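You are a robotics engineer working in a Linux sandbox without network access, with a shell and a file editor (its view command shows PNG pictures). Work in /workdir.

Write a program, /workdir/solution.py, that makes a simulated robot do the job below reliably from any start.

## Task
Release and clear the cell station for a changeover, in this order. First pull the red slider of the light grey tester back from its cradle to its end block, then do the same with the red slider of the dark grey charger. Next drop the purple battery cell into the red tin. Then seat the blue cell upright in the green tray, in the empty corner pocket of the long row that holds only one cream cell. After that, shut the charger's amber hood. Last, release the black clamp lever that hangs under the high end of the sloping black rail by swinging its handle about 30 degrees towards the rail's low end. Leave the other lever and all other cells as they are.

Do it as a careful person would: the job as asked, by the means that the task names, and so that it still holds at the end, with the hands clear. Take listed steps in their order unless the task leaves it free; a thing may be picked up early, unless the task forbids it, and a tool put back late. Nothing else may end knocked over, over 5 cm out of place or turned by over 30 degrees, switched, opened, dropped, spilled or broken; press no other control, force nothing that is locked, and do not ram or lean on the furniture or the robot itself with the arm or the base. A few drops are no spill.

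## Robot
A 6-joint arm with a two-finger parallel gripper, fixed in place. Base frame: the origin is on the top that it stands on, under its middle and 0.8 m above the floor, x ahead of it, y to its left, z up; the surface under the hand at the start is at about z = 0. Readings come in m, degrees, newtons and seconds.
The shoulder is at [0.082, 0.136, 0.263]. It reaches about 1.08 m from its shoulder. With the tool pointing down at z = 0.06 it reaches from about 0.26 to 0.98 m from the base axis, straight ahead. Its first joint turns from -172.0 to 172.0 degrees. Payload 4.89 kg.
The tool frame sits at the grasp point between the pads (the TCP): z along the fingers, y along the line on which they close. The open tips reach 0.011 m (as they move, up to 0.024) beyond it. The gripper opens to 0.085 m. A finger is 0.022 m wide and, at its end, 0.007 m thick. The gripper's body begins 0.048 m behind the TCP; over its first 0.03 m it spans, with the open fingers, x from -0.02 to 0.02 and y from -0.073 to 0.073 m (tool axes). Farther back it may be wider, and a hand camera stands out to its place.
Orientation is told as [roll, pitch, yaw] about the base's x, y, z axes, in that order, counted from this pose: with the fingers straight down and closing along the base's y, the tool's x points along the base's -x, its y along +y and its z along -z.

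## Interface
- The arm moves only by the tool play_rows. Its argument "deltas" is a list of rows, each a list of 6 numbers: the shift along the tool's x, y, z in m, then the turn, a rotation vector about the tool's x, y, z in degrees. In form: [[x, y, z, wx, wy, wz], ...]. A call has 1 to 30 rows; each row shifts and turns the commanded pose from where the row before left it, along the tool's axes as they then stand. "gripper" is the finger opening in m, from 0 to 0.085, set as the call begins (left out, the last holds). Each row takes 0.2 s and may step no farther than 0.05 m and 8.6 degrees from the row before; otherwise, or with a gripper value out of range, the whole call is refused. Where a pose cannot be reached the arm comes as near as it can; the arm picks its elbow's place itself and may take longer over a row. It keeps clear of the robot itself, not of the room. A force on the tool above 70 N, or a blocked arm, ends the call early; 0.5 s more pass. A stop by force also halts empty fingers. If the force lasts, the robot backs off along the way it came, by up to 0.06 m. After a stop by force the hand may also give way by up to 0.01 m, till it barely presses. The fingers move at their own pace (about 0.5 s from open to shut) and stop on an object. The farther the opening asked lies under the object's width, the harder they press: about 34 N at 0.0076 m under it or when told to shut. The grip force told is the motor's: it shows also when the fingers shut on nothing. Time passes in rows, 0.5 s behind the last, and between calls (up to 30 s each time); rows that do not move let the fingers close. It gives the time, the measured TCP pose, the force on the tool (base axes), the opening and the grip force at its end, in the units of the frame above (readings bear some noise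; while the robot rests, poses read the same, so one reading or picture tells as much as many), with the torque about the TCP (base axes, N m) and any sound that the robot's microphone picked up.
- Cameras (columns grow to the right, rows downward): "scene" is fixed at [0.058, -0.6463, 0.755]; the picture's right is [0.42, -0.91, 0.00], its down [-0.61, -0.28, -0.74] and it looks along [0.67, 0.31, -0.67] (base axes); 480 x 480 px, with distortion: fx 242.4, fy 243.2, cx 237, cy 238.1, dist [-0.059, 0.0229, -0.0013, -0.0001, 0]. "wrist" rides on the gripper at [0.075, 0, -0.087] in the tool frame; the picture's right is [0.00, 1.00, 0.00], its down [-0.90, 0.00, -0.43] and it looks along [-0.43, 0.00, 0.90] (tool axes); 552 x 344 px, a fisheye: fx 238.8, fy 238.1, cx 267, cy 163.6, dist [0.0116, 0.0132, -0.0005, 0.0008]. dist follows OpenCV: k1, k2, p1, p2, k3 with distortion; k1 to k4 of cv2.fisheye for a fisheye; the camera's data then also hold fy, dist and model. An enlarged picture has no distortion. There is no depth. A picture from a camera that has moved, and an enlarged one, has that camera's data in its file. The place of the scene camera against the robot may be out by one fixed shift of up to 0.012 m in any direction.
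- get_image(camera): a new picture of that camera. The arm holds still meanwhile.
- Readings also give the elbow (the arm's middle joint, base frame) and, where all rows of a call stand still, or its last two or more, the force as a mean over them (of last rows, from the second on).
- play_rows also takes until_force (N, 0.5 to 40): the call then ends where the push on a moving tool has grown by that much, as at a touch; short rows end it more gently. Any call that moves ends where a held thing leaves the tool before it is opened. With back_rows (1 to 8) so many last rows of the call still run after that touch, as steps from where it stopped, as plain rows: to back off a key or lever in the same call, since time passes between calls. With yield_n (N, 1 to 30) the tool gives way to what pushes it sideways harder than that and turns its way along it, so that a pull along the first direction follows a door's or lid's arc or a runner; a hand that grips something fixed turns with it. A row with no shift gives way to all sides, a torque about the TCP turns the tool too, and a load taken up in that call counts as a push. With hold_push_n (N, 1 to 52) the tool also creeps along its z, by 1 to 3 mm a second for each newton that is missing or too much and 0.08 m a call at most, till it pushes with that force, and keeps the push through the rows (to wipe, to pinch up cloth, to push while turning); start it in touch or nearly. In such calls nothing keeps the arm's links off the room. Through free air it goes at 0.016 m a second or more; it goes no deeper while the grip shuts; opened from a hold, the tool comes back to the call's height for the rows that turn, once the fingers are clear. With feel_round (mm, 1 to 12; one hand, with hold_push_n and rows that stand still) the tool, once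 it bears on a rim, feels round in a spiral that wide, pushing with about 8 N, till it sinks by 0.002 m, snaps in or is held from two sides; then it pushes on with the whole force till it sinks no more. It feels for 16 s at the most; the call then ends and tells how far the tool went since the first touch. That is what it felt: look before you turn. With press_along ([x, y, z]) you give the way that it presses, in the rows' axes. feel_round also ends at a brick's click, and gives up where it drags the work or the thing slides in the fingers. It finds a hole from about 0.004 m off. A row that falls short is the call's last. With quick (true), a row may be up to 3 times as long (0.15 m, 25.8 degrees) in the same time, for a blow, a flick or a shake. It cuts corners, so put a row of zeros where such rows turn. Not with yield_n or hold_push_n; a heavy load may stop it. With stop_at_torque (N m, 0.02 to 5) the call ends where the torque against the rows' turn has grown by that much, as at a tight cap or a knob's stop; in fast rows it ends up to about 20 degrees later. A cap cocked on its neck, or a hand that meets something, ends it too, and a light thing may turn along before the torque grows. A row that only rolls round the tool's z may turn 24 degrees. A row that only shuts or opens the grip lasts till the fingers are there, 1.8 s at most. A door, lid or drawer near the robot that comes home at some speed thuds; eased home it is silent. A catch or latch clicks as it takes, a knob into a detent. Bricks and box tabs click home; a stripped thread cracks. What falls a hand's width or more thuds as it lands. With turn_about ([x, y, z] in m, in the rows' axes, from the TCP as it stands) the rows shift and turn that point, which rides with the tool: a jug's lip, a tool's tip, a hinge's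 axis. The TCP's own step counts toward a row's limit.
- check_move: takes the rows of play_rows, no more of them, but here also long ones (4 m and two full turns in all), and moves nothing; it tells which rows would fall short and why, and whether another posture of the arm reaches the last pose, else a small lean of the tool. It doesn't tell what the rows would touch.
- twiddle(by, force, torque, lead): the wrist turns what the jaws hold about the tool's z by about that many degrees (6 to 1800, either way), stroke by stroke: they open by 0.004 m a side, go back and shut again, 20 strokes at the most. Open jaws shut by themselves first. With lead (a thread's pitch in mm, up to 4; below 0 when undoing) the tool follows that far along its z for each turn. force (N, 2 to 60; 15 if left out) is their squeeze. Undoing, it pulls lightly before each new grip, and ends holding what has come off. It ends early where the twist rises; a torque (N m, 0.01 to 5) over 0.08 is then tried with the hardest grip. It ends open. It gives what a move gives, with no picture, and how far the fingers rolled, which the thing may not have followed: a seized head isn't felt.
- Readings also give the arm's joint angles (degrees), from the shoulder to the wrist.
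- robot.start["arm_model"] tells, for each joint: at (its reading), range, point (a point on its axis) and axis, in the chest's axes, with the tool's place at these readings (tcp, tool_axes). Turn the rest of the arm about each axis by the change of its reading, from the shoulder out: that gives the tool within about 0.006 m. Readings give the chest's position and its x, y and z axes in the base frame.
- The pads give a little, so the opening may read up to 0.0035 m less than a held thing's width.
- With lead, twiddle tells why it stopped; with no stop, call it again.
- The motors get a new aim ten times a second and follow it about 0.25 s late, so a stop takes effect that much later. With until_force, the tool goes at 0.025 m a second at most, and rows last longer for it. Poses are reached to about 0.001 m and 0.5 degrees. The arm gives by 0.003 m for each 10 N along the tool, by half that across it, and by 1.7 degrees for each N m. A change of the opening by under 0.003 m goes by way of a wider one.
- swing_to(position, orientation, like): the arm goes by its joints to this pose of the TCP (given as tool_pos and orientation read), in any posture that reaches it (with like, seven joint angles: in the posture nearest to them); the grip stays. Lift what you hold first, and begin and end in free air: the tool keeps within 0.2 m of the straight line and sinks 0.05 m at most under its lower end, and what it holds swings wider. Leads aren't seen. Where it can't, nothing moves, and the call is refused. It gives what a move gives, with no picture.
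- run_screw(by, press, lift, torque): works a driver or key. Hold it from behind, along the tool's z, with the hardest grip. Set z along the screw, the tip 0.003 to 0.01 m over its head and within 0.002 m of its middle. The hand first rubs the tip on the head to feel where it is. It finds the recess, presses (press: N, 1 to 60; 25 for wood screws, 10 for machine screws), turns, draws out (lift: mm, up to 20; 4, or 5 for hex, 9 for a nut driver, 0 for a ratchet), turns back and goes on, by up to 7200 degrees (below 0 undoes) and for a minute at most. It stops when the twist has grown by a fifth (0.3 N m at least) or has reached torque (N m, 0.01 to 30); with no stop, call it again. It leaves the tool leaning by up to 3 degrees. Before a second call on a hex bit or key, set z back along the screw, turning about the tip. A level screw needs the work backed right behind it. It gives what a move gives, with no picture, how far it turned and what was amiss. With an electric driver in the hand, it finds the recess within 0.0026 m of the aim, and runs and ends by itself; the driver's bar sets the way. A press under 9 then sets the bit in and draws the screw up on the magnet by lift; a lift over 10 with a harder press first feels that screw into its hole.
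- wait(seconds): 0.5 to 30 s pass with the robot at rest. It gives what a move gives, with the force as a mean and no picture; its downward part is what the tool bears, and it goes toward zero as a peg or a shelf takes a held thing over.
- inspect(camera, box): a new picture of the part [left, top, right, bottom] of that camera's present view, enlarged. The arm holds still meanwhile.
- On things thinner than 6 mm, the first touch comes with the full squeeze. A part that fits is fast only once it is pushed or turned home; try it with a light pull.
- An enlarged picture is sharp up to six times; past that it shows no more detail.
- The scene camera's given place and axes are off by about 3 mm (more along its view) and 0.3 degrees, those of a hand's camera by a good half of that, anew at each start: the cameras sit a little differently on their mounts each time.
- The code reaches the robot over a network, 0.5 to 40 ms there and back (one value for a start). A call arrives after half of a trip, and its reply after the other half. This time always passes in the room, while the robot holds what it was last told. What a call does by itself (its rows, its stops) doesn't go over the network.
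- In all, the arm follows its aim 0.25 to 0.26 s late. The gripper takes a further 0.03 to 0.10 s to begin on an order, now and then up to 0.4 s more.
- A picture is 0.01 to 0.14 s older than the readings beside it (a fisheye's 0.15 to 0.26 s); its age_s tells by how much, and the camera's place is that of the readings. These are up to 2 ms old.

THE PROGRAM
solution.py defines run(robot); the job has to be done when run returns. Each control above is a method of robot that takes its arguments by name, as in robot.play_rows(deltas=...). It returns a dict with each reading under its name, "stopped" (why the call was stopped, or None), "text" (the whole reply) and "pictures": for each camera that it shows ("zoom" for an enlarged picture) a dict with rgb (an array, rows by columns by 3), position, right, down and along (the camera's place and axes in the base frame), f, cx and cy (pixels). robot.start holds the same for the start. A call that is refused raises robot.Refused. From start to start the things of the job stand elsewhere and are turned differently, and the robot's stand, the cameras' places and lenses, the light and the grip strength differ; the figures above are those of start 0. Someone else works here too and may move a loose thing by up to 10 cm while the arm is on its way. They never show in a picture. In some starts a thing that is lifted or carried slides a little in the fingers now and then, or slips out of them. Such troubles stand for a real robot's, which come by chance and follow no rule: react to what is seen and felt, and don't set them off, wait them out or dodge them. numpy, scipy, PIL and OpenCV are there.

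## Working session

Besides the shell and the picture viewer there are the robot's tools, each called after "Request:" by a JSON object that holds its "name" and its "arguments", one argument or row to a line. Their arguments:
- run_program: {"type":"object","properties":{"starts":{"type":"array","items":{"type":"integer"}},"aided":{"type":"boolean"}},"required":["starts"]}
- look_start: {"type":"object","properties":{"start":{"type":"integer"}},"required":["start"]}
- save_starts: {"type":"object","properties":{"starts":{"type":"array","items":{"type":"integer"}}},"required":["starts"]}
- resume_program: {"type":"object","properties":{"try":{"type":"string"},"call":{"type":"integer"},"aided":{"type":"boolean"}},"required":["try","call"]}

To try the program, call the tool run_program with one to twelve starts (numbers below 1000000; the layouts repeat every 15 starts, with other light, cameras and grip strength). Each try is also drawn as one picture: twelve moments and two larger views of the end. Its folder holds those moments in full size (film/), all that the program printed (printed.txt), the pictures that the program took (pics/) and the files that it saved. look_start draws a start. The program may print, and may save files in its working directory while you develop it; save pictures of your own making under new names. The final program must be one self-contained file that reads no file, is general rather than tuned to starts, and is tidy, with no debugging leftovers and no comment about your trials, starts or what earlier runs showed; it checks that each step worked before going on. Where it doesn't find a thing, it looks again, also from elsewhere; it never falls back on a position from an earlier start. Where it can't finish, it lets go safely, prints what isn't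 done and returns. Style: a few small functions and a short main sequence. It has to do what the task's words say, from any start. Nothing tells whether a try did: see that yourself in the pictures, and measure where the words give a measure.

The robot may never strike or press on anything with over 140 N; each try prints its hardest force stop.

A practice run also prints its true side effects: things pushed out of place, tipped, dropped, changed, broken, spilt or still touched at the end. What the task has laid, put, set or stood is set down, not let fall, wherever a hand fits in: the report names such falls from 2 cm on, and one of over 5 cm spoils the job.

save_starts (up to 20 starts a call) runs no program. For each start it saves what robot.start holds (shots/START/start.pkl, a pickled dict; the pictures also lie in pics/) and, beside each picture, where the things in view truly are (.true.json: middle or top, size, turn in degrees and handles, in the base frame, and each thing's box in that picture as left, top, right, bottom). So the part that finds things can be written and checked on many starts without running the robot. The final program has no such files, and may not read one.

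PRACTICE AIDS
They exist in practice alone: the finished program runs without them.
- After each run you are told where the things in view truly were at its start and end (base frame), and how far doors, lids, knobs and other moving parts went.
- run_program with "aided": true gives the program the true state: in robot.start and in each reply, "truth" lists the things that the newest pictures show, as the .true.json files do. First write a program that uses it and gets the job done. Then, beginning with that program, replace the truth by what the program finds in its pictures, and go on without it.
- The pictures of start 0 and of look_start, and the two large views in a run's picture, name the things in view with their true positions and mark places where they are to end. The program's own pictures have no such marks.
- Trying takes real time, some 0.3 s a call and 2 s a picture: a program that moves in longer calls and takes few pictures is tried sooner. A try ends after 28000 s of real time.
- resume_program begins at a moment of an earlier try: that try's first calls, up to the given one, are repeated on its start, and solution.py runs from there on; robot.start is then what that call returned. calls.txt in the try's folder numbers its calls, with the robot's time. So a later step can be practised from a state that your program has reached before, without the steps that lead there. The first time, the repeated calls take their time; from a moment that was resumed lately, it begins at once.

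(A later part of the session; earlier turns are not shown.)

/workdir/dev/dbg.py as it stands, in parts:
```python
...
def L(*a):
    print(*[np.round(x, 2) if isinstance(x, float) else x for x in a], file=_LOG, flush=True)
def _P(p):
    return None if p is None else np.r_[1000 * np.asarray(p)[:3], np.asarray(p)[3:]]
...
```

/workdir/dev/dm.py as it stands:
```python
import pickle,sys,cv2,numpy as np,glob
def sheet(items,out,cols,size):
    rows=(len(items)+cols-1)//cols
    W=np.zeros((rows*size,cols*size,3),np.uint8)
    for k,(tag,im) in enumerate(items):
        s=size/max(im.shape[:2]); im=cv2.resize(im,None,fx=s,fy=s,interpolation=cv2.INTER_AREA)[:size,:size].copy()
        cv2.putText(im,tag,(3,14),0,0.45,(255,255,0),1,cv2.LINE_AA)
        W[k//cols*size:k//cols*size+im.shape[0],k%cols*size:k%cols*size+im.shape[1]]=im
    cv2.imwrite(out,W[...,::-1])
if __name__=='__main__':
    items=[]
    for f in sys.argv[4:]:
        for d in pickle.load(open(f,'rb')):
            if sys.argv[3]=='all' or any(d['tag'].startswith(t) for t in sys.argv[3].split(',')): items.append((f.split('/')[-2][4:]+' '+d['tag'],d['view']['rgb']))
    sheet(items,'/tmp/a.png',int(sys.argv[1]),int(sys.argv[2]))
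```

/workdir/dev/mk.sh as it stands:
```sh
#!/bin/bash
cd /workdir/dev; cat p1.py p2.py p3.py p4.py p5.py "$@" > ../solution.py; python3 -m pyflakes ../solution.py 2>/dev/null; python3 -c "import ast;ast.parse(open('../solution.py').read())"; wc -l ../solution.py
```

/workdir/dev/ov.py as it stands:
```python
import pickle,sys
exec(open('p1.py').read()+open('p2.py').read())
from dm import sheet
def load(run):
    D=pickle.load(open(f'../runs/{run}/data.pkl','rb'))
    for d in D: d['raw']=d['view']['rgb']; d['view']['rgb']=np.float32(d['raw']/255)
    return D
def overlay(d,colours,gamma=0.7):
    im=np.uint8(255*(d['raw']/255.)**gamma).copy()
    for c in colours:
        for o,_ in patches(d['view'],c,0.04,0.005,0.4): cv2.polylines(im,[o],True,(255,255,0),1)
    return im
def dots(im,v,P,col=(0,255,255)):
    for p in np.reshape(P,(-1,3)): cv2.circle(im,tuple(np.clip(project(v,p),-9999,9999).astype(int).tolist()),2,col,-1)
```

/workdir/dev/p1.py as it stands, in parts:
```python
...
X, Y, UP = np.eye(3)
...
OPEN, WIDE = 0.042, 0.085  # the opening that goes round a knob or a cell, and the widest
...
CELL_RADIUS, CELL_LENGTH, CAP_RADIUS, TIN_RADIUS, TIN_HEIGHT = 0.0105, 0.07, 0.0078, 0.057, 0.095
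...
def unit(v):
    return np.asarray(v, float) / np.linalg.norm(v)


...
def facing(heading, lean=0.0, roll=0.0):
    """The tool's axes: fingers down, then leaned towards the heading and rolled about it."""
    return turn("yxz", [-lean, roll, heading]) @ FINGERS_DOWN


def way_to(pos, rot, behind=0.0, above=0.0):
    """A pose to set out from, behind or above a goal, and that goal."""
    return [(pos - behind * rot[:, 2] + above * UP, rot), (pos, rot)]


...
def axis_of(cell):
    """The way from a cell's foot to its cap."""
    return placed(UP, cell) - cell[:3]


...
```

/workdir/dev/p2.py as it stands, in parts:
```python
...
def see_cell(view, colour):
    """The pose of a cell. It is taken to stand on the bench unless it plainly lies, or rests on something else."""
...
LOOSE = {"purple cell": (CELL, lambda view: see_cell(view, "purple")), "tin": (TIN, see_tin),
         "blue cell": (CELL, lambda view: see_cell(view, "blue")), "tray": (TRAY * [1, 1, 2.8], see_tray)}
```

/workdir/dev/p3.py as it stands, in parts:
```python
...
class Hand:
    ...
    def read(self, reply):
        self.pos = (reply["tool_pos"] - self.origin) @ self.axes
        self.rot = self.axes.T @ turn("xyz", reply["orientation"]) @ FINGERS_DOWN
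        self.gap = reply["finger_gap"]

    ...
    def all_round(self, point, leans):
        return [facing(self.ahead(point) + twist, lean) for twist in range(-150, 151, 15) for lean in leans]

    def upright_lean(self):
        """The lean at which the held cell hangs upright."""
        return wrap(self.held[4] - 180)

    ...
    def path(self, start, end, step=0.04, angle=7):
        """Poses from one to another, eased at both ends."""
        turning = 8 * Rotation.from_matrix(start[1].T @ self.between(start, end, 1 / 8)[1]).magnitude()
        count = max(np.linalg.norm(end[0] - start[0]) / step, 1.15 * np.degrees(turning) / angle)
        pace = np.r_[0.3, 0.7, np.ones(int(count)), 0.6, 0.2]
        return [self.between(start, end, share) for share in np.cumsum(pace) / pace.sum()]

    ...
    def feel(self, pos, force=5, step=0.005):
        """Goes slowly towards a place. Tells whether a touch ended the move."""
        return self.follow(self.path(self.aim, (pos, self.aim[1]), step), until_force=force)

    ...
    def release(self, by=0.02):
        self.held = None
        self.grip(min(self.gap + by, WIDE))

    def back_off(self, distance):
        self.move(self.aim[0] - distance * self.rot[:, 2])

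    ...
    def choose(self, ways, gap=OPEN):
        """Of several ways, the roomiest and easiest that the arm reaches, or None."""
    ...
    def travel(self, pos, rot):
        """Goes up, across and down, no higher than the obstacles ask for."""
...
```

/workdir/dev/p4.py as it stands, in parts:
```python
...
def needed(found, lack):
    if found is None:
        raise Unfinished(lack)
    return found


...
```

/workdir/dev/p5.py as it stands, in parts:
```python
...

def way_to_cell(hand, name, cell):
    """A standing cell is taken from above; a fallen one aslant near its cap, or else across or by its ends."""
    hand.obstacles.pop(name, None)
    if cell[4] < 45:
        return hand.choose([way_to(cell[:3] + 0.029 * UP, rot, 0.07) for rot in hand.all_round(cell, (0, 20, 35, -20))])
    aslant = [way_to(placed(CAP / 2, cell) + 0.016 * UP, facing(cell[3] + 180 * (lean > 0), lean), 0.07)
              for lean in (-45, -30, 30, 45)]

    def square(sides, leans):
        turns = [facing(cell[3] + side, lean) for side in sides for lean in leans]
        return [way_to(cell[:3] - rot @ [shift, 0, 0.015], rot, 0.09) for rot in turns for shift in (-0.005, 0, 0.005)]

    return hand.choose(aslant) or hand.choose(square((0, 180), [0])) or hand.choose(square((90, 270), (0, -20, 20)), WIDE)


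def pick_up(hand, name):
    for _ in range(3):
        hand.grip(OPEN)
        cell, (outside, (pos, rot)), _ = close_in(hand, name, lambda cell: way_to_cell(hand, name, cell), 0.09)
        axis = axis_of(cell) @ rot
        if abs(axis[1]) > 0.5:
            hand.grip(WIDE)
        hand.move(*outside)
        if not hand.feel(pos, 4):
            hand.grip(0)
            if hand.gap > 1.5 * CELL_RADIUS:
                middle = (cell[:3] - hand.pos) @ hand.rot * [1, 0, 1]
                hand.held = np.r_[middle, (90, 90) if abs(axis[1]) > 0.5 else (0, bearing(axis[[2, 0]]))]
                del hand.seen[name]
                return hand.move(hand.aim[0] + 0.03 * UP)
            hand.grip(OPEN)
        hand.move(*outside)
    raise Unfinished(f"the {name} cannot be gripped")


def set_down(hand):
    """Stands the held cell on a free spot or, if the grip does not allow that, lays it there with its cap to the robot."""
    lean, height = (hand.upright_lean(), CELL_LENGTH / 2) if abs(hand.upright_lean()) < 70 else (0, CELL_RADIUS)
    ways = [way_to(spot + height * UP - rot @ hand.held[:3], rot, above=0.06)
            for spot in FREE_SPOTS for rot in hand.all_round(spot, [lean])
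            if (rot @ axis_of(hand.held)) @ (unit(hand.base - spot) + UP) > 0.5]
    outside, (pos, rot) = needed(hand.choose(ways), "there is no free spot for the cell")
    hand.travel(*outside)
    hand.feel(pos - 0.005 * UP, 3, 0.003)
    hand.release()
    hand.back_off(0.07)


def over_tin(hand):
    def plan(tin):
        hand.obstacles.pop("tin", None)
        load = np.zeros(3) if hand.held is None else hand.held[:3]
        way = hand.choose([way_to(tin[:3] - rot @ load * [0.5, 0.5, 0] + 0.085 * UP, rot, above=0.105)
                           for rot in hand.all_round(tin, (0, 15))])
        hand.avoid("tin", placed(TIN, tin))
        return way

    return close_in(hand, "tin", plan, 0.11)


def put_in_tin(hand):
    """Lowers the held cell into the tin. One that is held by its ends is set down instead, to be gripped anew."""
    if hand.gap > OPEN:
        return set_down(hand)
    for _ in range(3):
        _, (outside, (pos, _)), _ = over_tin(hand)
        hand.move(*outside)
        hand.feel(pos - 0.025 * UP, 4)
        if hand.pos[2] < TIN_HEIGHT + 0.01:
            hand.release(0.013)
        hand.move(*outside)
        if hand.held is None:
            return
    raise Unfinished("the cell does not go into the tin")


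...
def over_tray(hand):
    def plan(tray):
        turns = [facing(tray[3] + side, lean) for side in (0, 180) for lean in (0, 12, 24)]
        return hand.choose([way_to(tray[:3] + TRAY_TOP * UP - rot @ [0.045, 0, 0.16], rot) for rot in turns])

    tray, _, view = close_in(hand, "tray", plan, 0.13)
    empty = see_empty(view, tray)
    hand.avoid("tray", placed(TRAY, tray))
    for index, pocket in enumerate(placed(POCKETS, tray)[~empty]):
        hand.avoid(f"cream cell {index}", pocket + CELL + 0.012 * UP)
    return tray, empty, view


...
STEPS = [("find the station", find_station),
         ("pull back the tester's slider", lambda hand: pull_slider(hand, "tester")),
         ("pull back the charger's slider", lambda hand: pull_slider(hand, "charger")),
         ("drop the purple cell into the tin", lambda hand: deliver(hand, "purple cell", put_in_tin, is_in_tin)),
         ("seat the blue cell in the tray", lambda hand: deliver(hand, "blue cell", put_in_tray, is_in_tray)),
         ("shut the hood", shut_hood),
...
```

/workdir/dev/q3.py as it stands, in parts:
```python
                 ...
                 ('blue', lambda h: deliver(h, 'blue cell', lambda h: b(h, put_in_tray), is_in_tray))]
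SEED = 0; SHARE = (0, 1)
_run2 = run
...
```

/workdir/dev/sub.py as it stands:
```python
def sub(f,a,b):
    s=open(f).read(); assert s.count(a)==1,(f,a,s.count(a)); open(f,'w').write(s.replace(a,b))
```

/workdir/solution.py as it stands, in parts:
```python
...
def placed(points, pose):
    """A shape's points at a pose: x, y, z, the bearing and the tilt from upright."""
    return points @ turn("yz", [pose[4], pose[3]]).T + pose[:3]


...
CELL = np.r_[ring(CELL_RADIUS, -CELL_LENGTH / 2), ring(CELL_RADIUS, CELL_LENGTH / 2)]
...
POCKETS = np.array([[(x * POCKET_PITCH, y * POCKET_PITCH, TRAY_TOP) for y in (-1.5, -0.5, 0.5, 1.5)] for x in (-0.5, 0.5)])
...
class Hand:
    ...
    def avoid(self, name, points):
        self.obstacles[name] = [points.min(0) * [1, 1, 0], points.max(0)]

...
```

```bash
cd /workdir/dev; python3 - <<'E'
from sub import sub
s=open('p5.py').read()
a=s.index('def way_to_cell('); b=s.index('def pick_up(')
s=s[:a]+'''def way_to_cell(hand, name, cell):
    """A standing cell is taken from above; a fallen one aslant from its cap's end, or else across or by its ends."""
    def grips(sides, leans, shifts):
        turns = [facing(cell[3] + side, lean) for side in sides for lean in leans]
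        return [way_to(cell[:3] + shift * np.cross(rot[:, 1], UP) + 0.016 * rot[:, 2] / rot[2, 2], rot, 0.08)
                for rot in turns for shift in shifts]

    hand.obstacles.pop(name, None)
    if cell[4] < 45:
        return hand.choose([way_to(cell[:3] + 0.029 * UP, rot, 0.07) for rot in hand.all_round(cell, (0, 20, 35, -20))])
    return (hand.choose(grips([0], (-30, -45), [0.008]) + grips([180], (30, 45), [-0.008]))
            or hand.choose(grips((0, 180), (0, -30, 30), (0, -0.015, 0.015)))
            or hand.choose(grips((90, 270), (0, -20, 20), (0, -0.005, 0.005)), WIDE))


'''+s[b:]
a=s.index('def set_down('); b=s.index('def over_tin(')
s=s[:a]+'''def set_down(hand):
    """Stands the held cell on a free spot or, if the grip does not allow that, lays it there with its cap to the robot."""
    def way(lean, height):
        return hand.choose([way_to(spot + height * UP - rot @ hand.held[:3], rot, above=0.06)
                            for spot in FREE_SPOTS for rot in hand.all_round(spot, [lean])
                            if (rot @ axis_of(hand.held)) @ (unit(hand.base - spot) + UP) > 0.5])

    lean = hand.upright_lean()
    outside, (pos, _) = needed(way(lean, CELL_LENGTH / 2) or way(lean - 90 * np.sign(lean), CELL_RADIUS),
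                               "there is no free spot for the cell")
    hand.travel(*outside)
    hand.feel(pos - 0.005 * UP, 3, 0.003)
    hand.release()
    hand.back_off(0.07)


'''+s[b:]
open('p5.py','w').write(s)
sub('p5.py','''+ 0.085 * UP, rot, above=0.105)''','''+ 0.076 * UP, rot, above=0.114)''')
sub('p5.py','''        hand.feel(pos - 0.025 * UP, 4)
''','''        hand.feel(pos, 4)
''')
sub('p5.py','''hand.release(0.013)''','''hand.release(0.01)''')
sub('p5.py','''    """Lowers the held cell into the tin. One that is held by its ends is set down instead, to be gripped anew."""''','''    """Lowers the held cell into the tin, keeping the knuckles above the rim. One held by its ends is set down instead."""''')
E
sed -i 's/^SEED = 0/SEED = 1/' q3.py; ./mk.sh dbg.py q3.py
```

```text
983 ../solution.py
```

Request:
{"name": "run_program", "arguments": {
  "starts": [0,1,5,6,9,14],
  "aided": true
}}

```text
start 0: the program ran to its end; ended at 104 s after 82 calls; force stops 0; side effects: none; picture: runs/027_start0/film.png
truly, at the start (base frame, m): red tester probe middle [0.707, -0.328, 0.056], slid to 0.013 (shut 0.0, open 0.013); red charger probe middle [0.416, -0.332, 0.056], slid to 0.013 (shut 0.0, open 0.013); purple returned cell middle [0.864, -0.483, 0.035], turned -2.0 degrees; red reject tin middle [0.761, -0.045, 0.048], turned 154.0 degrees; blue returned cell middle [0.55, -0.435, 0.035], turned 0.0 degrees; green finished tray pocket one top [0.821, -0.317, 0.003], turned 0.0 degrees; amber charger hood middle [0.377, -0.268, 0.093], turned to 80.0 degrees (shut 0.0, open 80.0); left black clamp lever middle [1.014, -0.05, 0.209], turned to -0.0 degrees (shut 0.0, open 32.0)
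truly, at the end (base frame, m): red tester probe middle [0.707, -0.328, 0.056], slid to 0.013 (shut 0.0, open 0.013); red charger probe middle [0.416, -0.332, 0.056], slid to 0.013 (shut 0.0, open 0.013); red reject tin middle [0.761, -0.045, 0.048], turned 154.0 degrees; blue returned cell middle [0.55, -0.435, 0.035], turned 0.0 degrees; green finished tray pocket one top [0.821, -0.317, 0.003], turned 0.0 degrees; amber charger hood middle [0.377, -0.268, 0.093], turned to 80.0 degrees (shut 0.0, open 80.0); left black clamp lever middle [1.014, -0.05, 0.209], turned to -0.0 degrees (shut 0.0, open 32.0); charger contact pin middle [0.321, -0.332, 0.054], slid to -0.0 (shut 0.0, open 0.004); orange charge button middle [0.498, -0.33, 0.045], slid to -0.0 (shut 0.0, open 0.003); black charge dial middle [0.478, -0.253, 0.049], turned to 0.0 degrees (shut 0.0, open 90.0)
truly, parts that move: red tester probe slides from 0 (shut) to 13 (open) mm: 13 at the start, 13 to 13 on the way, 13 at the end; red charger probe slides from 0 (shut) to 13 (open) mm: 13 at the start, 13 to 13 on the way, 13 at the end; amber charger hood turns from 0 (shut) to 80 (open) degrees: 80 at the start, 80 to 80 on the way, 80 at the end; left black clamp lever turns from 0 (shut) to 32 (open) degrees: -0 at the start, -0 to -0 on the way, -0 at the end; green test button slides from 0 (shut) to 3 (open) mm: -0 at the start, -0 to -0 on the way, -0 at the end; orange charge button slides from 0 (shut) to 3 (open) mm: -0 at the start, -0 to -0 on the way, -0 at the end; black charge dial turns from 0 (shut) to 90 (open) degrees: 0 at the start, 0 to 0 on the way, 0 at the end; charger contact pin slides from 0 (shut) to 4 (open) mm: -0 at the start, -0 to -0 on the way, -0 at the end
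The purple cell slipped out of the fingers.
Stopped: the purple cell is not to be seen within reach. Not done: purple; blue.

start 1: the program ran to its end; ended at 328 s after 229 calls; force stops 0; side effects: none; picture: runs/027_start1/film.png
truly, at the start (base frame, m): red tester probe middle [0.707, -0.328, 0.056], slid to 0.013 (shut 0.0, open 0.013); red charger probe middle [0.416, -0.332, 0.056], slid to 0.013 (shut 0.0, open 0.013); purple returned cell middle [0.895, -0.39, 0.035], turned 0.0 degrees; red reject tin middle [0.534, 0.027, 0.048], turned -134.0 degrees; blue returned cell middle [0.55, -0.399, 0.035], turned 0.0 degrees; green finished tray pocket one top [0.821, -0.281, 0.003], turned 0.0 degrees; amber charger hood middle [0.377, -0.268, 0.093], turned to 80.0 degrees (shut 0.0, open 80.0); left black clamp lever middle [1.014, -0.05, 0.209], turned to -0.0 degrees (shut 0.0, open 32.0)
truly, at the end (base frame, m): red tester probe middle [0.707, -0.328, 0.056], slid to 0.013 (shut 0.0, open 0.013); red charger probe middle [0.416, -0.332, 0.056], slid to 0.013 (shut 0.0, open 0.013); red reject tin middle [0.534, 0.027, 0.048], turned -134.0 degrees; blue returned cell middle [0.821, -0.28, 0.038], turned -25.0 degrees; green finished tray pocket one top [0.821, -0.281, 0.003], turned 0.0 degrees; amber charger hood middle [0.377, -0.268, 0.093], turned to 80.0 degrees (shut 0.0, open 80.0); labelled cell middle [0.859, -0.205, 0.038], turned -71.0 degrees; labelled cell middle [0.859, -0.167, 0.038], turned -46.0 degrees; labelled cell middle [0.821, -0.167, 0.038], turned 63.0 degrees; new cell middle [0.933, -0.222, 0.038], turned -141.0 degrees; new cell middle [0.933, -0.26, 0.038], turned -20.0 degrees;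 green finished tray middle [0.84, -0.224, 0.013], turned 0.0 degrees; new cell middle [0.971, -0.222, 0.038], turned 136.0 degrees; green test button middle [0.728, -0.247, 0.045], slid to -0.0 (shut 0.0, open 0.003); new cell middle [0.971, -0.26, 0.038], turned -176.0 degrees; new cell middle [1.009, -0.26, 0.038], turned -9.0 degrees
truly, parts that move: red tester probe slides from 0 (shut) to 13 (open) mm: 13 at the start, 13 to 13 on the way, 13 at the end; red charger probe slides from 0 (shut) to 13 (open) mm: 13 at the start, 13 to 13 on the way, 13 at the end; amber charger hood turns from 0 (shut) to 80 (open) degrees: 80 at the start, 80 to 80 on the way, 80 at the end; left black clamp lever turns from 0 (shut) to 32 (open) degrees: -0 at the start, -0 to -0 on the way, -0 at the end; green test button slides from 0 (shut) to 3 (open) mm: -0 at the start, -0 to -0 on the way, -0 at the end; orange charge button slides from 0 (shut) to 3 (open) mm: -0 at the start, -0 to -0 on the way, -0 at the end; black charge dial turns from 0 (shut) to 90 (open) degrees: 0 at the start, 0 to 0 on the way, 0 at the end; charger contact pin slides from 0 (shut) to 4 (open) mm: -0 at the start, -0 to -0 on the way, -0 at the end
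The purple cell slipped out of the fingers.
The blue cell slipped out of the fingers.
All steps are done.

start 5: the program ran to its end; ended at 262 s after 183 calls; force stops 0; side effects: none; picture: runs/027_start5/film.png
truly, at the start (base frame, m): red tester probe middle [0.707, -0.328, 0.056], slid to 0.013 (shut 0.0, open 0.013); red charger probe middle [0.416, -0.332, 0.056], slid to 0.013 (shut 0.0, open 0.013); purple returned cell middle [0.666, -0.396, 0.035], turned -123.0 degrees; red reject tin middle [0.484, -0.081, 0.048], turned -34.0 degrees; blue returned cell middle [0.55, -0.399, 0.035], turned 0.0 degrees; green finished tray pocket one top [0.821, -0.281, 0.003], turned 0.0 degrees; amber charger hood middle [0.377, -0.268, 0.093], turned to 80.0 degrees (shut 0.0, open 80.0); left black clamp lever middle [1.014, -0.05, 0.209], turned to -0.0 degrees (shut 0.0, open 32.0); orange charge button middle [0.498, -0.33, 0.045], slid to -0.0 (shut 0.0, open 0.003); black charge dial middle [0.478, -0.253, 0.049], turned to 0.0 degrees (shut 0.0, open 90.0)
truly, at the end (base frame, m): red tester probe middle [0.707, -0.328, 0.056], slid to 0.013 (shut 0.0, open 0.013); red charger probe middle [0.416, -0.332, 0.056], slid to 0.013 (shut 0.0, open 0.013); purple returned cell middle [0.484, -0.08, 0.039], turned -108.0 degrees; red reject tin middle [0.484, -0.081, 0.048], turned -34.0 degrees; blue returned cell middle [0.821, -0.282, 0.038], turned -103.0 degrees; green finished tray pocket one top [0.821, -0.281, 0.003], turned 0.0 degrees; amber charger hood middle [0.377, -0.268, 0.093], turned to 80.0 degrees (shut 0.0, open 80.0); labelled cell middle [0.859, -0.205, 0.038], turned -71.0 degrees; labelled cell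 middle [0.859, -0.167, 0.038], turned -46.0 degrees; labelled cell middle [0.821, -0.167, 0.038], turned 63.0 degrees; new cell middle [0.933, -0.222, 0.038], turned -141.0 degrees; new cell middle [0.933, -0.26, 0.038], turned -20.0 degrees; green finished tray middle [0.84, -0.224, 0.013], turned 0.0 degrees; green test button middle [0.728, -0.247, 0.045], slid to -0.0 (shut 0.0, open 0.003); new cell middle [0.971, -0.222, 0.038], turned 136.0 degrees; new cell middle [0.971, -0.26, 0.038], turned -176.0 degrees
truly, parts that move: red tester probe slides from 0 (shut) to 13 (open) mm: 13 at the start, 13 to 13 on the way, 13 at the end; red charger probe slides from 0 (shut) to 13 (open) mm: 13 at the start, 13 to 13 on the way, 13 at the end; amber charger hood turns from 0 (shut) to 80 (open) degrees: 80 at the start, 80 to 80 on the way, 80 at the end; left black clamp lever turns from 0 (shut) to 32 (open) degrees: -0 at the start, -0 to -0 on the way, -0 at the end; orange charge button slides from 0 (shut) to 3 (open) mm: -0 at the start, -0 to -0 on the way, -0 at the end; black charge dial turns from 0 (shut) to 90 (open) degrees: 0 at the start, 0 to 0 on the way, 0 at the end; green test button slides from 0 (shut) to 3 (open) mm: -0 at the start, -0 to -0 on the way, -0 at the end; top left drawer slides from 0 (shut) to 380 (open) mm: 0 at the start, 0 to 0 on the way, 0 at the end
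The purple cell slipped out of the fingers.
The blue cell slipped out of the fingers.
All steps are done.

start 6: the program ran to its end; ended at 222 s after 168 calls; force stops 0; side effects: none; picture: runs/027_start6/film.png
truly, at the start (base frame, m): red tester probe middle [0.268, -0.732, 0.056], slid to 0.013 (shut 0.0, open 0.013); red charger probe middle [0.06, -0.529, 0.056], slid to 0.013 (shut 0.0, open 0.013); purple returned cell middle [-0.026, -0.834, 0.035], turned -85.0 degrees; red reject tin middle [0.35, -0.405, 0.048], turned 125.0 degrees; blue returned cell middle [0.091, -0.687, 0.035], turned -45.0 degrees; green finished tray pocket one top [0.366, -0.795, 0.003], turned -45.0 degrees; amber charger hood middle [0.077, -0.456, 0.093], turned to 80.0 degrees (shut 0.0, open 80.0); left black clamp lever middle [0.682, -0.752, 0.209], turned to -0.0 degrees (shut 0.0, open 32.0); orange charge button middle [0.119, -0.585, 0.045], slid to -0.0 (shut 0.0, open 0.003); black charge dial middle [0.159, -0.517, 0.049], turned to 0.0 degrees (shut 0.0, open 90.0)
truly, at the end (base frame, m): red tester probe middle [0.268, -0.732, 0.056], slid to 0.013 (shut 0.0, open 0.013); red charger probe middle [0.06, -0.529, 0.056], slid to 0.013 (shut 0.0, open 0.013); purple returned cell middle [0.349, -0.398, 0.015], turned 20.0 degrees; red reject tin middle [0.35, -0.405, 0.048], turned 125.0 degrees; blue returned cell middle [0.367, -0.795, 0.038], turned 24.0 degrees; green finished tray pocket one top [0.366, -0.795, 0.003], turned -45.0 degrees; amber charger hood middle [0.077, -0.456, 0.093], turned to 80.0 degrees (shut 0.0, open 80.0); left black clamp lever middle [0.682, -0.752, 0.209], turned to -0.0 degrees (shut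 0.0, open 32.0); labelled cell middle [0.447, -0.768, 0.038], turned -116.0 degrees; labelled cell middle [0.447, -0.715, 0.038], turned 18.0 degrees; green test button middle [0.34, -0.689, 0.045], slid to -0.0 (shut 0.0, open 0.003); labelled cell middle [0.474, -0.741, 0.038], turned -91.0 degrees; green finished tray middle [0.42, -0.768, 0.013], turned -45.0 degrees; new cell middle [0.487, -0.833, 0.038], turned 174.0 degrees; new cell middle [0.46, -0.86, 0.038], turned -65.0 degrees; new cell middle [0.514, -0.86, 0.038], turned 91.0 degrees
truly, parts that move: red tester probe slides from 0 (shut) to 13 (open) mm: 13 at the start, 13 to 13 on the way, 13 at the end; red charger probe slides from 0 (shut) to 13 (open) mm: 13 at the start, 13 to 13 on the way, 13 at the end; amber charger hood turns from 0 (shut) to 80 (open) degrees: 80 at the start, 80 to 80 on the way, 80 at the end; left black clamp lever turns from 0 (shut) to 32 (open) degrees: -0 at the start, -0 to -0 on the way, -0 at the end; orange charge button slides from 0 (shut) to 3 (open) mm: -0 at the start, -0 to -0 on the way, -0 at the end; black charge dial turns from 0 (shut) to 90 (open) degrees: 0 at the start, 0 to 0 on the way, 0 at the end; charger contact pin slides from 0 (shut) to 4 (open) mm: -0 at the start, -0 to -0 on the way, -0 at the end; tester contact pin slides from 0 (shut) to 4 (open) mm: -0 at the start, -0 to -0 on the way, -0 at the end
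The purple cell slipped out of the fingers.
The blue cell slipped out of the fingers.
All steps are done.

start 9: the program ran to its end; ended at 111 s after 95 calls; force stops 0; side effects: none; picture: runs/027_start9/film.png
truly, at the start (base frame, m): red tester probe middle [0.697, 0.233, 0.056], slid to 0.013 (shut 0.0, open 0.013); red charger probe middle [0.494, 0.024, 0.056], slid to 0.013 (shut 0.0, open 0.013); purple returned cell middle [0.709, 0.03, 0.035], turned 105.0 degrees; red reject tin middle [0.349, 0.338, 0.048], turned 39.0 degrees; blue returned cell middle [0.645, 0.062, 0.035], turned 45.0 degrees; green finished tray pocket one top [0.753, 0.337, 0.003], turned 45.0 degrees; amber charger hood middle [0.421, 0.042, 0.093], turned to 80.0 degrees (shut 0.0, open 80.0); left black clamp lever middle [0.717, 0.646, 0.209], turned to -0.0 degrees (shut 0.0, open 32.0)
truly, at the end (base frame, m): red tester probe middle [0.697, 0.233, 0.056], slid to 0.013 (shut 0.0, open 0.013); red charger probe middle [0.494, 0.024, 0.056], slid to 0.013 (shut 0.0, open 0.013); purple returned cell middle [0.611, 0.122, 0.013], turned -34.0 degrees; red reject tin middle [0.349, 0.338, 0.048], turned 39.0 degrees; blue returned cell middle [0.645, 0.062, 0.035], turned 45.0 degrees; green finished tray pocket one top [0.753, 0.337, 0.003], turned 45.0 degrees; amber charger hood middle [0.421, 0.042, 0.093], turned to 80.0 degrees (shut 0.0, open 80.0); left black clamp lever middle [0.717, 0.646, 0.209], turned to -0.0 degrees (shut 0.0, open 32.0); orange charge button middle [0.55, 0.083, 0.045], slid to -0.0 (shut 0.0, open 0.003); green test button middle [0.654, 0.305, 0.045], slid to -0.0 (shut 0.0, open 0.003); black charge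 dial middle [0.482, 0.124, 0.049], turned to 0.0 degrees (shut 0.0, open 90.0); green finished tray middle [0.726, 0.391, 0.013], turned 45.0 degrees; labelled cell middle [0.673, 0.418, 0.038], turned 108.0 degrees; labelled cell middle [0.726, 0.418, 0.038], turned -26.0 degrees; labelled cell middle [0.699, 0.445, 0.038], turned -1.0 degrees; charger contact pin middle [0.426, -0.043, 0.054], slid to -0.0 (shut 0.0, open 0.004)
truly, parts that move: red tester probe slides from 0 (shut) to 13 (open) mm: 13 at the start, 13 to 13 on the way, 13 at the end; red charger probe slides from 0 (shut) to 13 (open) mm: 13 at the start, 13 to 13 on the way, 13 at the end; amber charger hood turns from 0 (shut) to 80 (open) degrees: 80 at the start, 80 to 80 on the way, 80 at the end; left black clamp lever turns from 0 (shut) to 32 (open) degrees: -0 at the start, -0 to -0 on the way, -0 at the end; charger contact pin slides from 0 (shut) to 4 (open) mm: -0 at the start, -0 to -0 on the way, -0 at the end; green test button slides from 0 (shut) to 3 (open) mm: -0 at the start, -0 to -0 on the way, -0 at the end; orange charge button slides from 0 (shut) to 3 (open) mm: -0 at the start, -0 to -0 on the way, -0 at the end; black charge dial turns from 0 (shut) to 90 (open) degrees: 0 at the start, 0 to 0 on the way, 0 at the end
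The purple cell slipped out of the fingers.
Stopped: the purple cell is not to be seen within reach. Not done: purple; blue.

start 14: the program ran to its end; ended at 151 s after 120 calls; force stops 0; side effects: none; picture: runs/027_start14/film.png
truly, at the start (base frame, m): red tester probe middle [0.607, -0.328, 0.056], slid to 0.013 (shut 0.0, open 0.013); red charger probe middle [0.316, -0.332, 0.056], slid to 0.013 (shut 0.0, open 0.013); purple returned cell middle [0.559, -0.397, 0.035], turned 117.0 degrees; red reject tin middle [0.416, 0.08, 0.048], turned -68.0 degrees; blue returned cell middle [0.45, -0.384, 0.035], turned 0.0 degrees; green finished tray pocket one top [0.721, -0.266, 0.003], turned 0.0 degrees; amber charger hood middle [0.277, -0.268, 0.093], turned to 80.0 degrees (shut 0.0, open 80.0); left black clamp lever middle [0.914, -0.05, 0.209], turned to -0.0 degrees (shut 0.0, open 32.0); labelled cell middle [0.721, -0.152, 0.038], turned 63.0 degrees; labelled cell middle [0.759, -0.152, 0.038], turned -46.0 degrees; green test button middle [0.628, -0.247, 0.045], slid to -0.0 (shut 0.0, open 0.003); labelled cell middle [0.759, -0.19, 0.038], turned -71.0 degrees; green finished tray middle [0.74, -0.209, 0.013], turned 0.0 degrees; black charge dial middle [0.378, -0.253, 0.049], turned to 0.0 degrees (shut 0.0, open 90.0); new cell middle [0.833, -0.207, 0.038], turned -141.0 degrees
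truly, at the end (base frame, m): red tester probe middle [0.607, -0.328, 0.056], slid to 0.013 (shut 0.0, open 0.013); red charger probe middle [0.316, -0.332, 0.056], slid to 0.013 (shut 0.0, open 0.013); purple returned cell middle [0.433, 0.078, 0.039], turned -130.0 degrees; red reject tin middle [0.416, 0.08, 0.048], turned -68.0 degrees; blue returned cell middle [0.722, -0.265, 0.038], turned -63.0 degrees; green finished tray pocket one top [0.721, -0.266, 0.003], turned 0.0 degrees; amber charger hood middle [0.277, -0.268, 0.093], turned to 80.0 degrees (shut 0.0, open 80.0); labelled cell middle [0.759, -0.19, 0.038], turned -71.0 degrees; new cell middle [0.833, -0.207, 0.038], turned -141.0 degrees; new cell middle [0.833, -0.245, 0.038], turned -20.0 degrees; labelled cell middle [0.759, -0.152, 0.038], turned -46.0 degrees; new cell middle [0.871, -0.207, 0.038], turned 136.0 degrees; labelled cell middle [0.721, -0.152, 0.038], turned 63.0 degrees; new cell middle [0.871, -0.245, 0.038], turned -176.0 degrees; green finished tray middle [0.74, -0.209, 0.013], turned 0.0 degrees; new cell middle [0.909, -0.245, 0.038], turned -9.0 degrees
truly, parts that move: red tester probe slides from 0 (shut) to 13 (open) mm: 13 at the start, 13 to 13 on the way, 13 at the end; red charger probe slides from 0 (shut) to 13 (open) mm: 13 at the start, 13 to 13 on the way, 13 at the end; amber charger hood turns from 0 (shut) to 80 (open) degrees: 80 at the start, 80 to 80 on the way, 80 at the end; left black clamp lever turns from 0 (shut) to 32 (open) degrees: -0 at the start, -0 to -0 on the way, -0 at the end; green test button slides from 0 (shut) to 3 (open) mm: -0 at the start, -0 to -0 on the way, -0 at the end; black charge dial turns from 0 (shut) to 90 (open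) degrees: 0 at the start, 0 to 0 on the way, 0 at the end; tester contact pin slides from 0 (shut) to 4 (open) mm: -0 at the start, -0 to -0 on the way, -0 at the end; orange charge button slides from 0 (shut) to 3 (open) mm: -0 at the start, -0 to -0 on the way, -0 at the end
The purple cell slipped out of the fingers.
The blue cell slipped out of the fingers.
All steps are done.
```

```bash
cd /workdir/runs; for s in 0 9; do echo == $s; sed -n '/INJECTED/,$p' 027_start$s/log.txt | grep -E "INJ|obs purple|look|choose|touch" | cut -c1-100 | paste -sd' ' | sed 's/ look/\n look/g; s/obs purple cell//g; s/choose None/cN/g' | head -11; done; cd ../dev; cat > t.py <<'E'
exec(open('ov.py').read())
items=[]
for run,c in (('027_start0','purple'),('027_start9','purple')):
    D=load(run)
    for d in [d for d in D if 'search' in d['tag'] or 'close' in d['tag']][3:11]: items.append((run[4:]+' '+d['tag'],overlay(d,[c])))
sheet(items,'/tmp/a.png',6,250)
E
python3 t.py
```

```text
== 0
INJECTED DROP [ 83.2 184.9 175. ]  choose [ 60.2 292.1  76. ] head 61 lean 15 room -1 
 look 7 close_in wrist  choose [ 53.5 283.8  76.1] head 60 lean 15 room 6 
 look 8 search scene  [114.1 221.4  10.5 -15.2  90. ] misfit 0.77 err [ 3.   4.6 -0.5]  cN  choose [128.6 217.4  26.5] head -15 lean 0 room -1 
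 look 9 close_in wrist  None misfit 2.16 truth [111.1 216.8  11. ]  choose [ 83.   30.1 270. ] head -88 lean 0 room 147 
 look 10 search wrist  None misfit -1.0 truth [111.1 216.8  11. ]  choose [-144.5  170.2  270. ] head -85 lean 0 room 142 
 look 11 search wrist  [ 87.1 213.4  35.   44.4  -0. ] misfit 1.09 err [-24.   -3.3  24. ]  choose [ 87.1 213.4  64. ] head -64 lean -20 room 10 
 look 12 close_in wrist  [109.9 216.3  10.5 -17.3  90. ] misfit 1.55 err [-1.3 -0.5 -0.5]  cN  choose [124.2 211.9  26.5] head -17 lean 0 room 5 
 look 13 close_in wrist  None misfit 2.04 truth [111.1 216.8  11. ]  choose [-262.4  181.8  270. ] head -15 lean 0 room 116 
 look 14 search wrist  None misfit -1.0 truth [111.1 216.8  11. ]  choose [ 125.6 -119.5  277.7] head -23 lean 20 room 202 
 look 15 search wrist  None misfit -1.0 truth [111.1 216.8  11. ]  choose [-174.3 -119.2  277.7] head -24 lean 20 room 188 
 look 16 search wrist  None misfit -1.0 truth [111.1 216.8  11. ]  choose [-360.7 -187.3  270. ] head -74 lean 0 room 234 
== 9
INJECTED DROP [-140.9  -69.9  175. ]  choose [-165.  348.   76.] head -54 lean 0 room 36 
 look 15 close_in wrist  choose [-172.   320.5   75.8] head -58 lean 0 room 56 
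 look 16 close_in wrist  choose [-172.5  320.2   75.9] head -58 lean 0 room 56 
 look 17 search scene  None misfit -1.0 truth [-139.3  -17.8   13. ]  choose [-85.2 213.6 270. ] head -22 lean 0 room 163 
 look 18 search wrist  [-139.6  -19.1   10.5   90.4   90. ] misfit 0.43 err [-0.3 -1.2 -2.5]  cN  cN  cN  choose [-91.3 -69.7 170. ] head -46 lean 0 room 89 
 look 19 close_in wrist  [-138.4  -19.    10.5   89.3   90. ] misfit 0.64 err [ 0.9 -1.1 -2.5]  cN  cN  cN  choose [-279.   152.1  270. ] head -43 lean 0 room 107 
 look 20 search wrist  [-139.6  -18.1   10.5  271.5   90. ] misfit 0.58 err [-0.3 -0.2 -2.5]  cN  cN  cN  choose [-91.2 -68.6 170. ] head -46 lean 0 room 88 
 look 21 close_in wrist  [-137.6  -19.    10.5   89.1   90. ] misfit 0.64 err [ 1.7 -1.1 -2.5]  cN  cN  cN  choose [133.2  54.4 270. ] head -41 lean 0 room 155 
 look 22 search wrist  None misfit -1.0 truth [-139.3  -17.8   13. ]  choose [ -95.7 -174.1  270. ] head -39 lean 0 room 200 
 look 23 search wrist  None misfit -1.0 truth [-139.3  -17.8   13. ]  choose [-363.5 -188.   270. ] head -76 lean 0 room 236 
 look 24 search wrist  None misfit -1.0 truth [-139.3  -17.8   13. ]  choose [ 128.9 -113.9  277.7] head -37 lean 20 room 199 
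```

View /tmp/a.png

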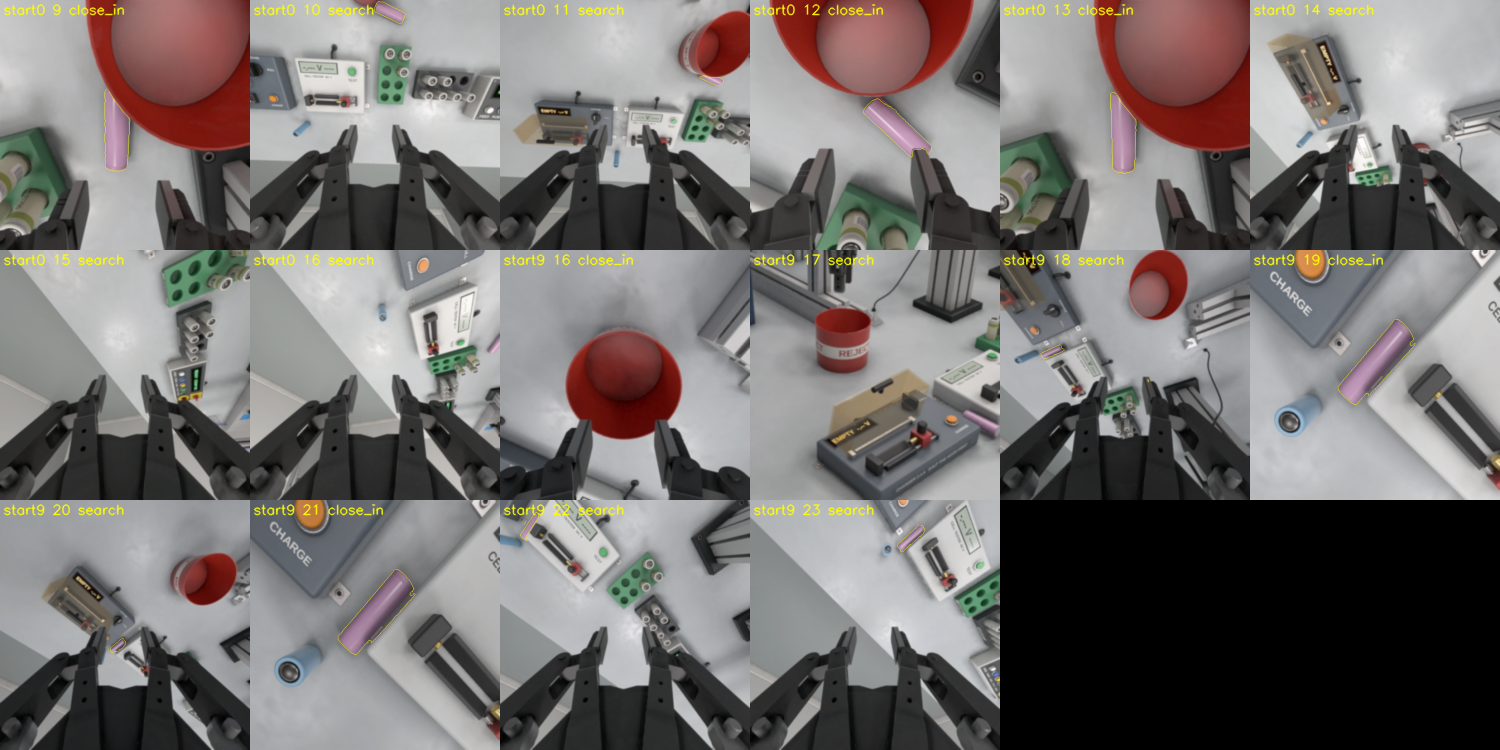

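```bash
cd /workdir/dev; cat > tv5.py <<'E'
exec(open('ov.py').read())
import glob,os
from multiprocessing import Pool
_bf=best_fit
def best_fit(fits,limit): return min(fits,key=lambda f:f[0],default=None)
def job(run):
    R=[]
    for d in load(run):
        if d['tag'].split()[1] not in('close_in','search','survey'): continue
        for c in('purple','blue'):
            t=d['T'].get(c+' returned cell')
            if d['held'] is not None: continue
            tp=None if t is None else (np.array(t['centre'])-d['origin'])@d['axes']
            C=see_cell(d['view'],c)
            if C: R.append((run,d['tag'],c,tp,t and t.get('tilt'),np.linalg.norm(C[1][:3]-d['view']['position']),C))
    return R
if __name__=='__main__':
    runs=[os.path.basename(p) for p in sorted(glob.glob('../runs/02[4-7]_*'))]
    with Pool(2) as P: R=sum(P.map(job,runs),[])
    pickle.dump(R,open('/tmp/R.pkl','wb')); print(len(R))
    np.set_printoptions(suppress=True,precision=0,linewidth=200)
    for run,tag,c,tp,tilt,dist,(m,p) in R:
        if tp is None or np.linalg.norm(p[:3]-tp)>0.07 or (1.8<m<3 and not(abs(tp[2]-0.015)<0.001 or 0.0375<tp[2]<0.0395)):
            print(run,tag,c,round(dist,2),round(m,2),1000*p[:3] if tp is None else 1000*(p[:3]-tp),round(p[4]),tilt)
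E
time python3 tv5.py
```

```text
398
025_start11 12 search purple 0.38 1.89 [-21.  -7.  11.] 45 90
025_start2 26 search blue 0.47 5.45 [-94. 198. -93.] 145 0
025_start3 15 search purple 0.63 2.93 [ 25. -42. -62.] 51 90
026_start12 22 search blue 1.02 0.58 [ 61.  30. -40.] 0 0
026_start12 23 close_in blue 0.19 1.98 [  7. -14. -40.] 0 0
026_start12 27 search blue 0.63 2.5 [ 79. -74. -99.] 56 0
026_start6 19 close_in purple 0.34 3.24 [ 125.   -8. -139.] 50 87
026_start6 20 search purple 0.58 3.44 [  10.   -2. -110.] 0 87
027_start0 9 close_in purple 0.2 2.16 [ 4. -4. -8.] 84 90
027_start0 13 close_in purple 0.2 2.03 [ 4. -4. -8.] 97 90
027_start0 21 search blue 1.2 2.0 [ 452. -198.  -25.] 90 0
027_start0 22 search blue 1.04 3.74 [ 224. -198.  -29.] 136 0
027_start0 23 search blue 0.77 6.6 [-334. -198.  -38.] 13 0
027_start1 11 search purple 0.61 2.69 [ 31. -25. -52.] 50 90
027_start5 26 search blue 0.44 1.92 [  2. -17. -18.] 111 0
027_start9 18 search blue 0.55 4.8 [-242.  132. -125.] 144 0
027_start9 29 close_in blue 0.31 6.86 [-70.  78. -65.] 22 0
027_start9 31 close_in blue 0.3 6.88 [-69.  79. -64.] 22 0
real	3m34.169s
user	6m21.933s
sys	0m3.496s
```

```bash
cd /workdir/dev; python3 - <<'E'
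from sub import sub
sub('p5.py','''    for index, pocket in enumerate(placed(POCKETS, tray)[~empty]):
        hand.avoid(f"cream cell {index}", pocket + CELL + 0.012 * UP)
''','''    if not empty.all():
        hand.avoid("cream cells", np.vstack([pocket + CELL + 0.012 * UP for pocket in placed(POCKETS, tray)[~empty]]))
''')
sub('p5.py','hand.all_round(tin, (0, 15))','hand.all_round(tin, (0, 15, 30))')
E
./mk.sh; python3 -m pyflakes ../solution.py; sed -n '/^def pick_up/,/^def on_handle/p' ../solution.py; awk 'length>125' ../solution.py | wc -l
```

```text
866 ../solution.py
def pick_up(hand, name):
    for _ in range(3):
        hand.grip(OPEN)
        cell, (outside, (pos, rot)), _ = close_in(hand, name, lambda cell: way_to_cell(hand, name, cell), 0.09)
        axis = axis_of(cell) @ rot
        if abs(axis[1]) > 0.5:
            hand.grip(WIDE)
        hand.move(*outside)
        if not hand.feel(pos, 4):
            hand.grip(0)
            if hand.gap > 1.5 * CELL_RADIUS:
                middle = (cell[:3] - hand.pos) @ hand.rot * [1, 0, 1]
                hand.held = np.r_[middle, (90, 90) if abs(axis[1]) > 0.5 else (0, bearing(axis[[2, 0]]))]
                del hand.seen[name]
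                return hand.move(hand.aim[0] + 0.03 * UP)
            hand.grip(OPEN)
        hand.move(*outside)
    raise Unfinished(f"the {name} cannot be gripped")


def set_down(hand):
    """Stands the held cell on a free spot or, if the grip does not allow that, lays it there with its cap to the robot."""
    def way(lean, height):
        return hand.choose([way_to(spot + height * UP - rot @ hand.held[:3], rot, above=0.06)
                            for spot in FREE_SPOTS for rot in hand.all_round(spot, [lean])
                            if (rot @ axis_of(hand.held)) @ (unit(hand.base - spot) + UP) > 0.5])

    lean = hand.upright_lean()
    outside, (pos, _) = needed(way(lean, CELL_LENGTH / 2) or way(lean - 90 * np.sign(lean), CELL_RADIUS),
                               "there is no free spot for the cell")
    hand.travel(*outside)
    hand.feel(pos - 0.005 * UP, 3, 0.003)
    hand.release()
    hand.back_off(0.07)


def over_tin(hand):
    def plan(tin):
        hand.obstacles.pop("tin", None)
        load = np.zeros(3) if hand.held is None else hand.held[:3]
        way = hand.choose([way_to(tin[:3] - rot @ load * [0.5, 0.5, 0] + 0.076 * UP, rot, above=0.114)
                           for rot in hand.all_round(tin, (0, 15, 30))])
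        hand.avoid("tin", placed(TIN, tin))
        return way

    return close_in(hand, "tin", plan, 0.11)


def put_in_tin(hand):
    """Lowers the held cell into the tin, keeping the knuckles above the rim. One held by its ends is set down instead."""
    if hand.gap > OPEN:
        return set_down(hand)
    for _ in range(3):
        _, (outside, (pos, _)), _ = over_tin(hand)
        hand.move(*outside)
        hand.feel(pos, 4)
        if hand.pos[2] < TIN_HEIGHT + 0.01:
            hand.release(0.01)
        hand.move(*outside)
        if hand.held is None:
            return
    raise Unfinished("the cell does not go into the tin")


def is_in_tin(hand):
    tin, _, view = over_tin(hand)
    return any(apart(place, tin) < TIN_RADIUS for _, place in patches(view, "purple", 0.03, 0.015, 0.095))


def over_tray(hand):
    def plan(tray):
        turns = [facing(tray[3] + side, lean) for side in (0, 180) for lean in (0, 12, 24)]
        return hand.choose([way_to(tray[:3] + TRAY_TOP * UP - rot @ [0.045, 0, 0.16], rot) for rot in turns])

    tray, _, view = close_in(hand, "tray", plan, 0.13)
    empty = see_empty(view, tray)
    hand.avoid("tray", placed(TRAY, tray))
    if not empty.all():
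        hand.avoid("cream cells", np.vstack([pocket + CELL + 0.012 * UP for pocket in placed(POCKETS, tray)[~empty]]))
    return tray, empty, view


def put_in_tray(hand):
    """Seats the held cell. One that is held aslant or across is set down instead, to be gripped anew."""
    def foot():
        return placed(-CELL_LENGTH / 2 * UP, hand.held)

    def is_seated():
        return (hand.pos + hand.rot @ foot())[2] < TRAY_TOP / 2

    for _ in range(4):
        if abs(hand.upright_lean()) > 40:
            return set_down(hand)
        tray, empty, _ = over_tray(hand)
        pockets = placed(POCKETS, tray)
        corners = [pockets[row, end] for row in (0, 1) for end in (0, 3) if empty[row].sum() == 3 and empty[row, end]]
        if len(corners) != 1:
            continue
        del hand.obstacles["tray"]
        floor = np.r_[corners[0][:2], POCKET_FLOOR]
        ways = [way_to(floor - rot @ foot(), rot, above=0.085) for rot in hand.all_round(floor, [hand.upright_lean()])]
        outside, (pos, rot) = needed(hand.choose(ways), "there is no way to the pocket")
        hand.travel(*outside)
        hand.feel(pos + 0.04 * UP, 4)
        again = see_tray(hand.look(tray[:3] + TRAY_TOP * UP, 0.14))
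        view = hand.look(hand.pos + hand.rot @ hand.held[:3], 0.06)
        hand.held = see_held(in_frame(view, hand.pos, hand.rot), hand.held)
        if again is not None and apart(again, tray) < 0.008 and apart(*placed(np.array([CAP, -CAP]), hand.held) @ hand.rot.T) < 0.004:
            rim = see_rim(view, tray, corners[0])
            hand.move(rim + 0.01 * UP - hand.rot @ foot())
            hand.feel(hand.aim[0] - 0.042 * UP, 4, 0.003)
            if not is_seated():
                hand.follow([hand.aim] * 5, hold_push_n=8, feel_round=5, press_along=(-UP @ hand.rot).tolist())
            if is_seated():
                hand.release()
                return hand.back_off(0.06)
        hand.move(*outside)
    raise Unfinished("the cell does not go into its pocket")


def is_in_tray(hand):
    tray, empty, view = over_tray(hand)
    showing = np.r_[ring(CELL_RADIUS), ring(CELL_RADIUS, POCKET_FLOOR + CELL_LENGTH - TRAY_TOP)]
    cell = best_fit((fit(view, outline, showing, [*place[:2], TRAY_TOP, 0, 0], [0.1, 0.1, 2e-4, 0.01, 0.01])
                     for outline, place in patches(view, "blue", 0.05, 0.015, 0.08)), 1.8)
    pockets = placed(POCKETS, tray)
    return cell is not None and any(apart(cell, pockets[row, end]) < 0.008 and empty[row, 1:3].all()
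                                    for row in (0, 1) for end in (0, 3))


def deliver(hand, name, put, arrived):
    """Takes a cell to where it belongs, and fetches it anew if it does not arrive."""
    for _ in range(8):
        try:
            pick_up(hand, name)
            put(hand)
        except Slipped:
            print(f"The {name} slipped out of the fingers.")
            hand.grip(OPEN)
        if arrived(hand):
            return
    raise Unfinished(f"the {name} does not stay where it belongs")


def on_handle(angle, lean, behind=0.0):
5
python3.13: No module named pyflakes
```

```bash
cd /workdir/dev; cat > q4.py <<'E'


def _case(robot):
    rng = np.random.default_rng(int(abs(robot.start['tool_pos'][0]) * 1e4) + int(robot.start['pictures']['scene']['f'] * 100))
    def stale(hand):
        for n, p in hand.seen.items():
            a = rng.uniform(0, 6.28); p[:2] += rng.uniform(0.05, 0.1) * np.array([np.cos(a), np.sin(a)])
            hand.avoid(n, placed(LOOSE[n][0], p)); L('STALE', n, _P(p))
    lean, up = rng.choice([-18, -10, 10, 18]), rng.uniform(0.003, 0.012)
    state = {'n': 0}
    real_way, real_pick = way_to_cell, pick_up
    def way(hand, name, cell):
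        if name != 'blue cell' or state['n']: return real_way(hand, name, cell)
        hand.obstacles.pop(name, None)
        return hand.choose([way_to(cell[:3] + (0.029 + up) * UP, rot, 0.07) for rot in hand.all_round(cell, [lean])])
    def pick(hand, name):
        real_pick(hand, name)
        if name == 'blue cell' and not state['n']:
            state['n'] = 1; L('TRUEHELD', _P(hand.held)); hand.held = np.array([0, 0, 0.029, 0, 180.])
    globals().update(way_to_cell=way, pick_up=pick)
    STEPS[1:] = [('stale', stale)] + STEPS[3:5]
_run2 = run
def run(robot):
    _case(robot); _run2(robot)
E
./mk.sh dbg.py q4.py
```

```text
978 ../solution.py
```

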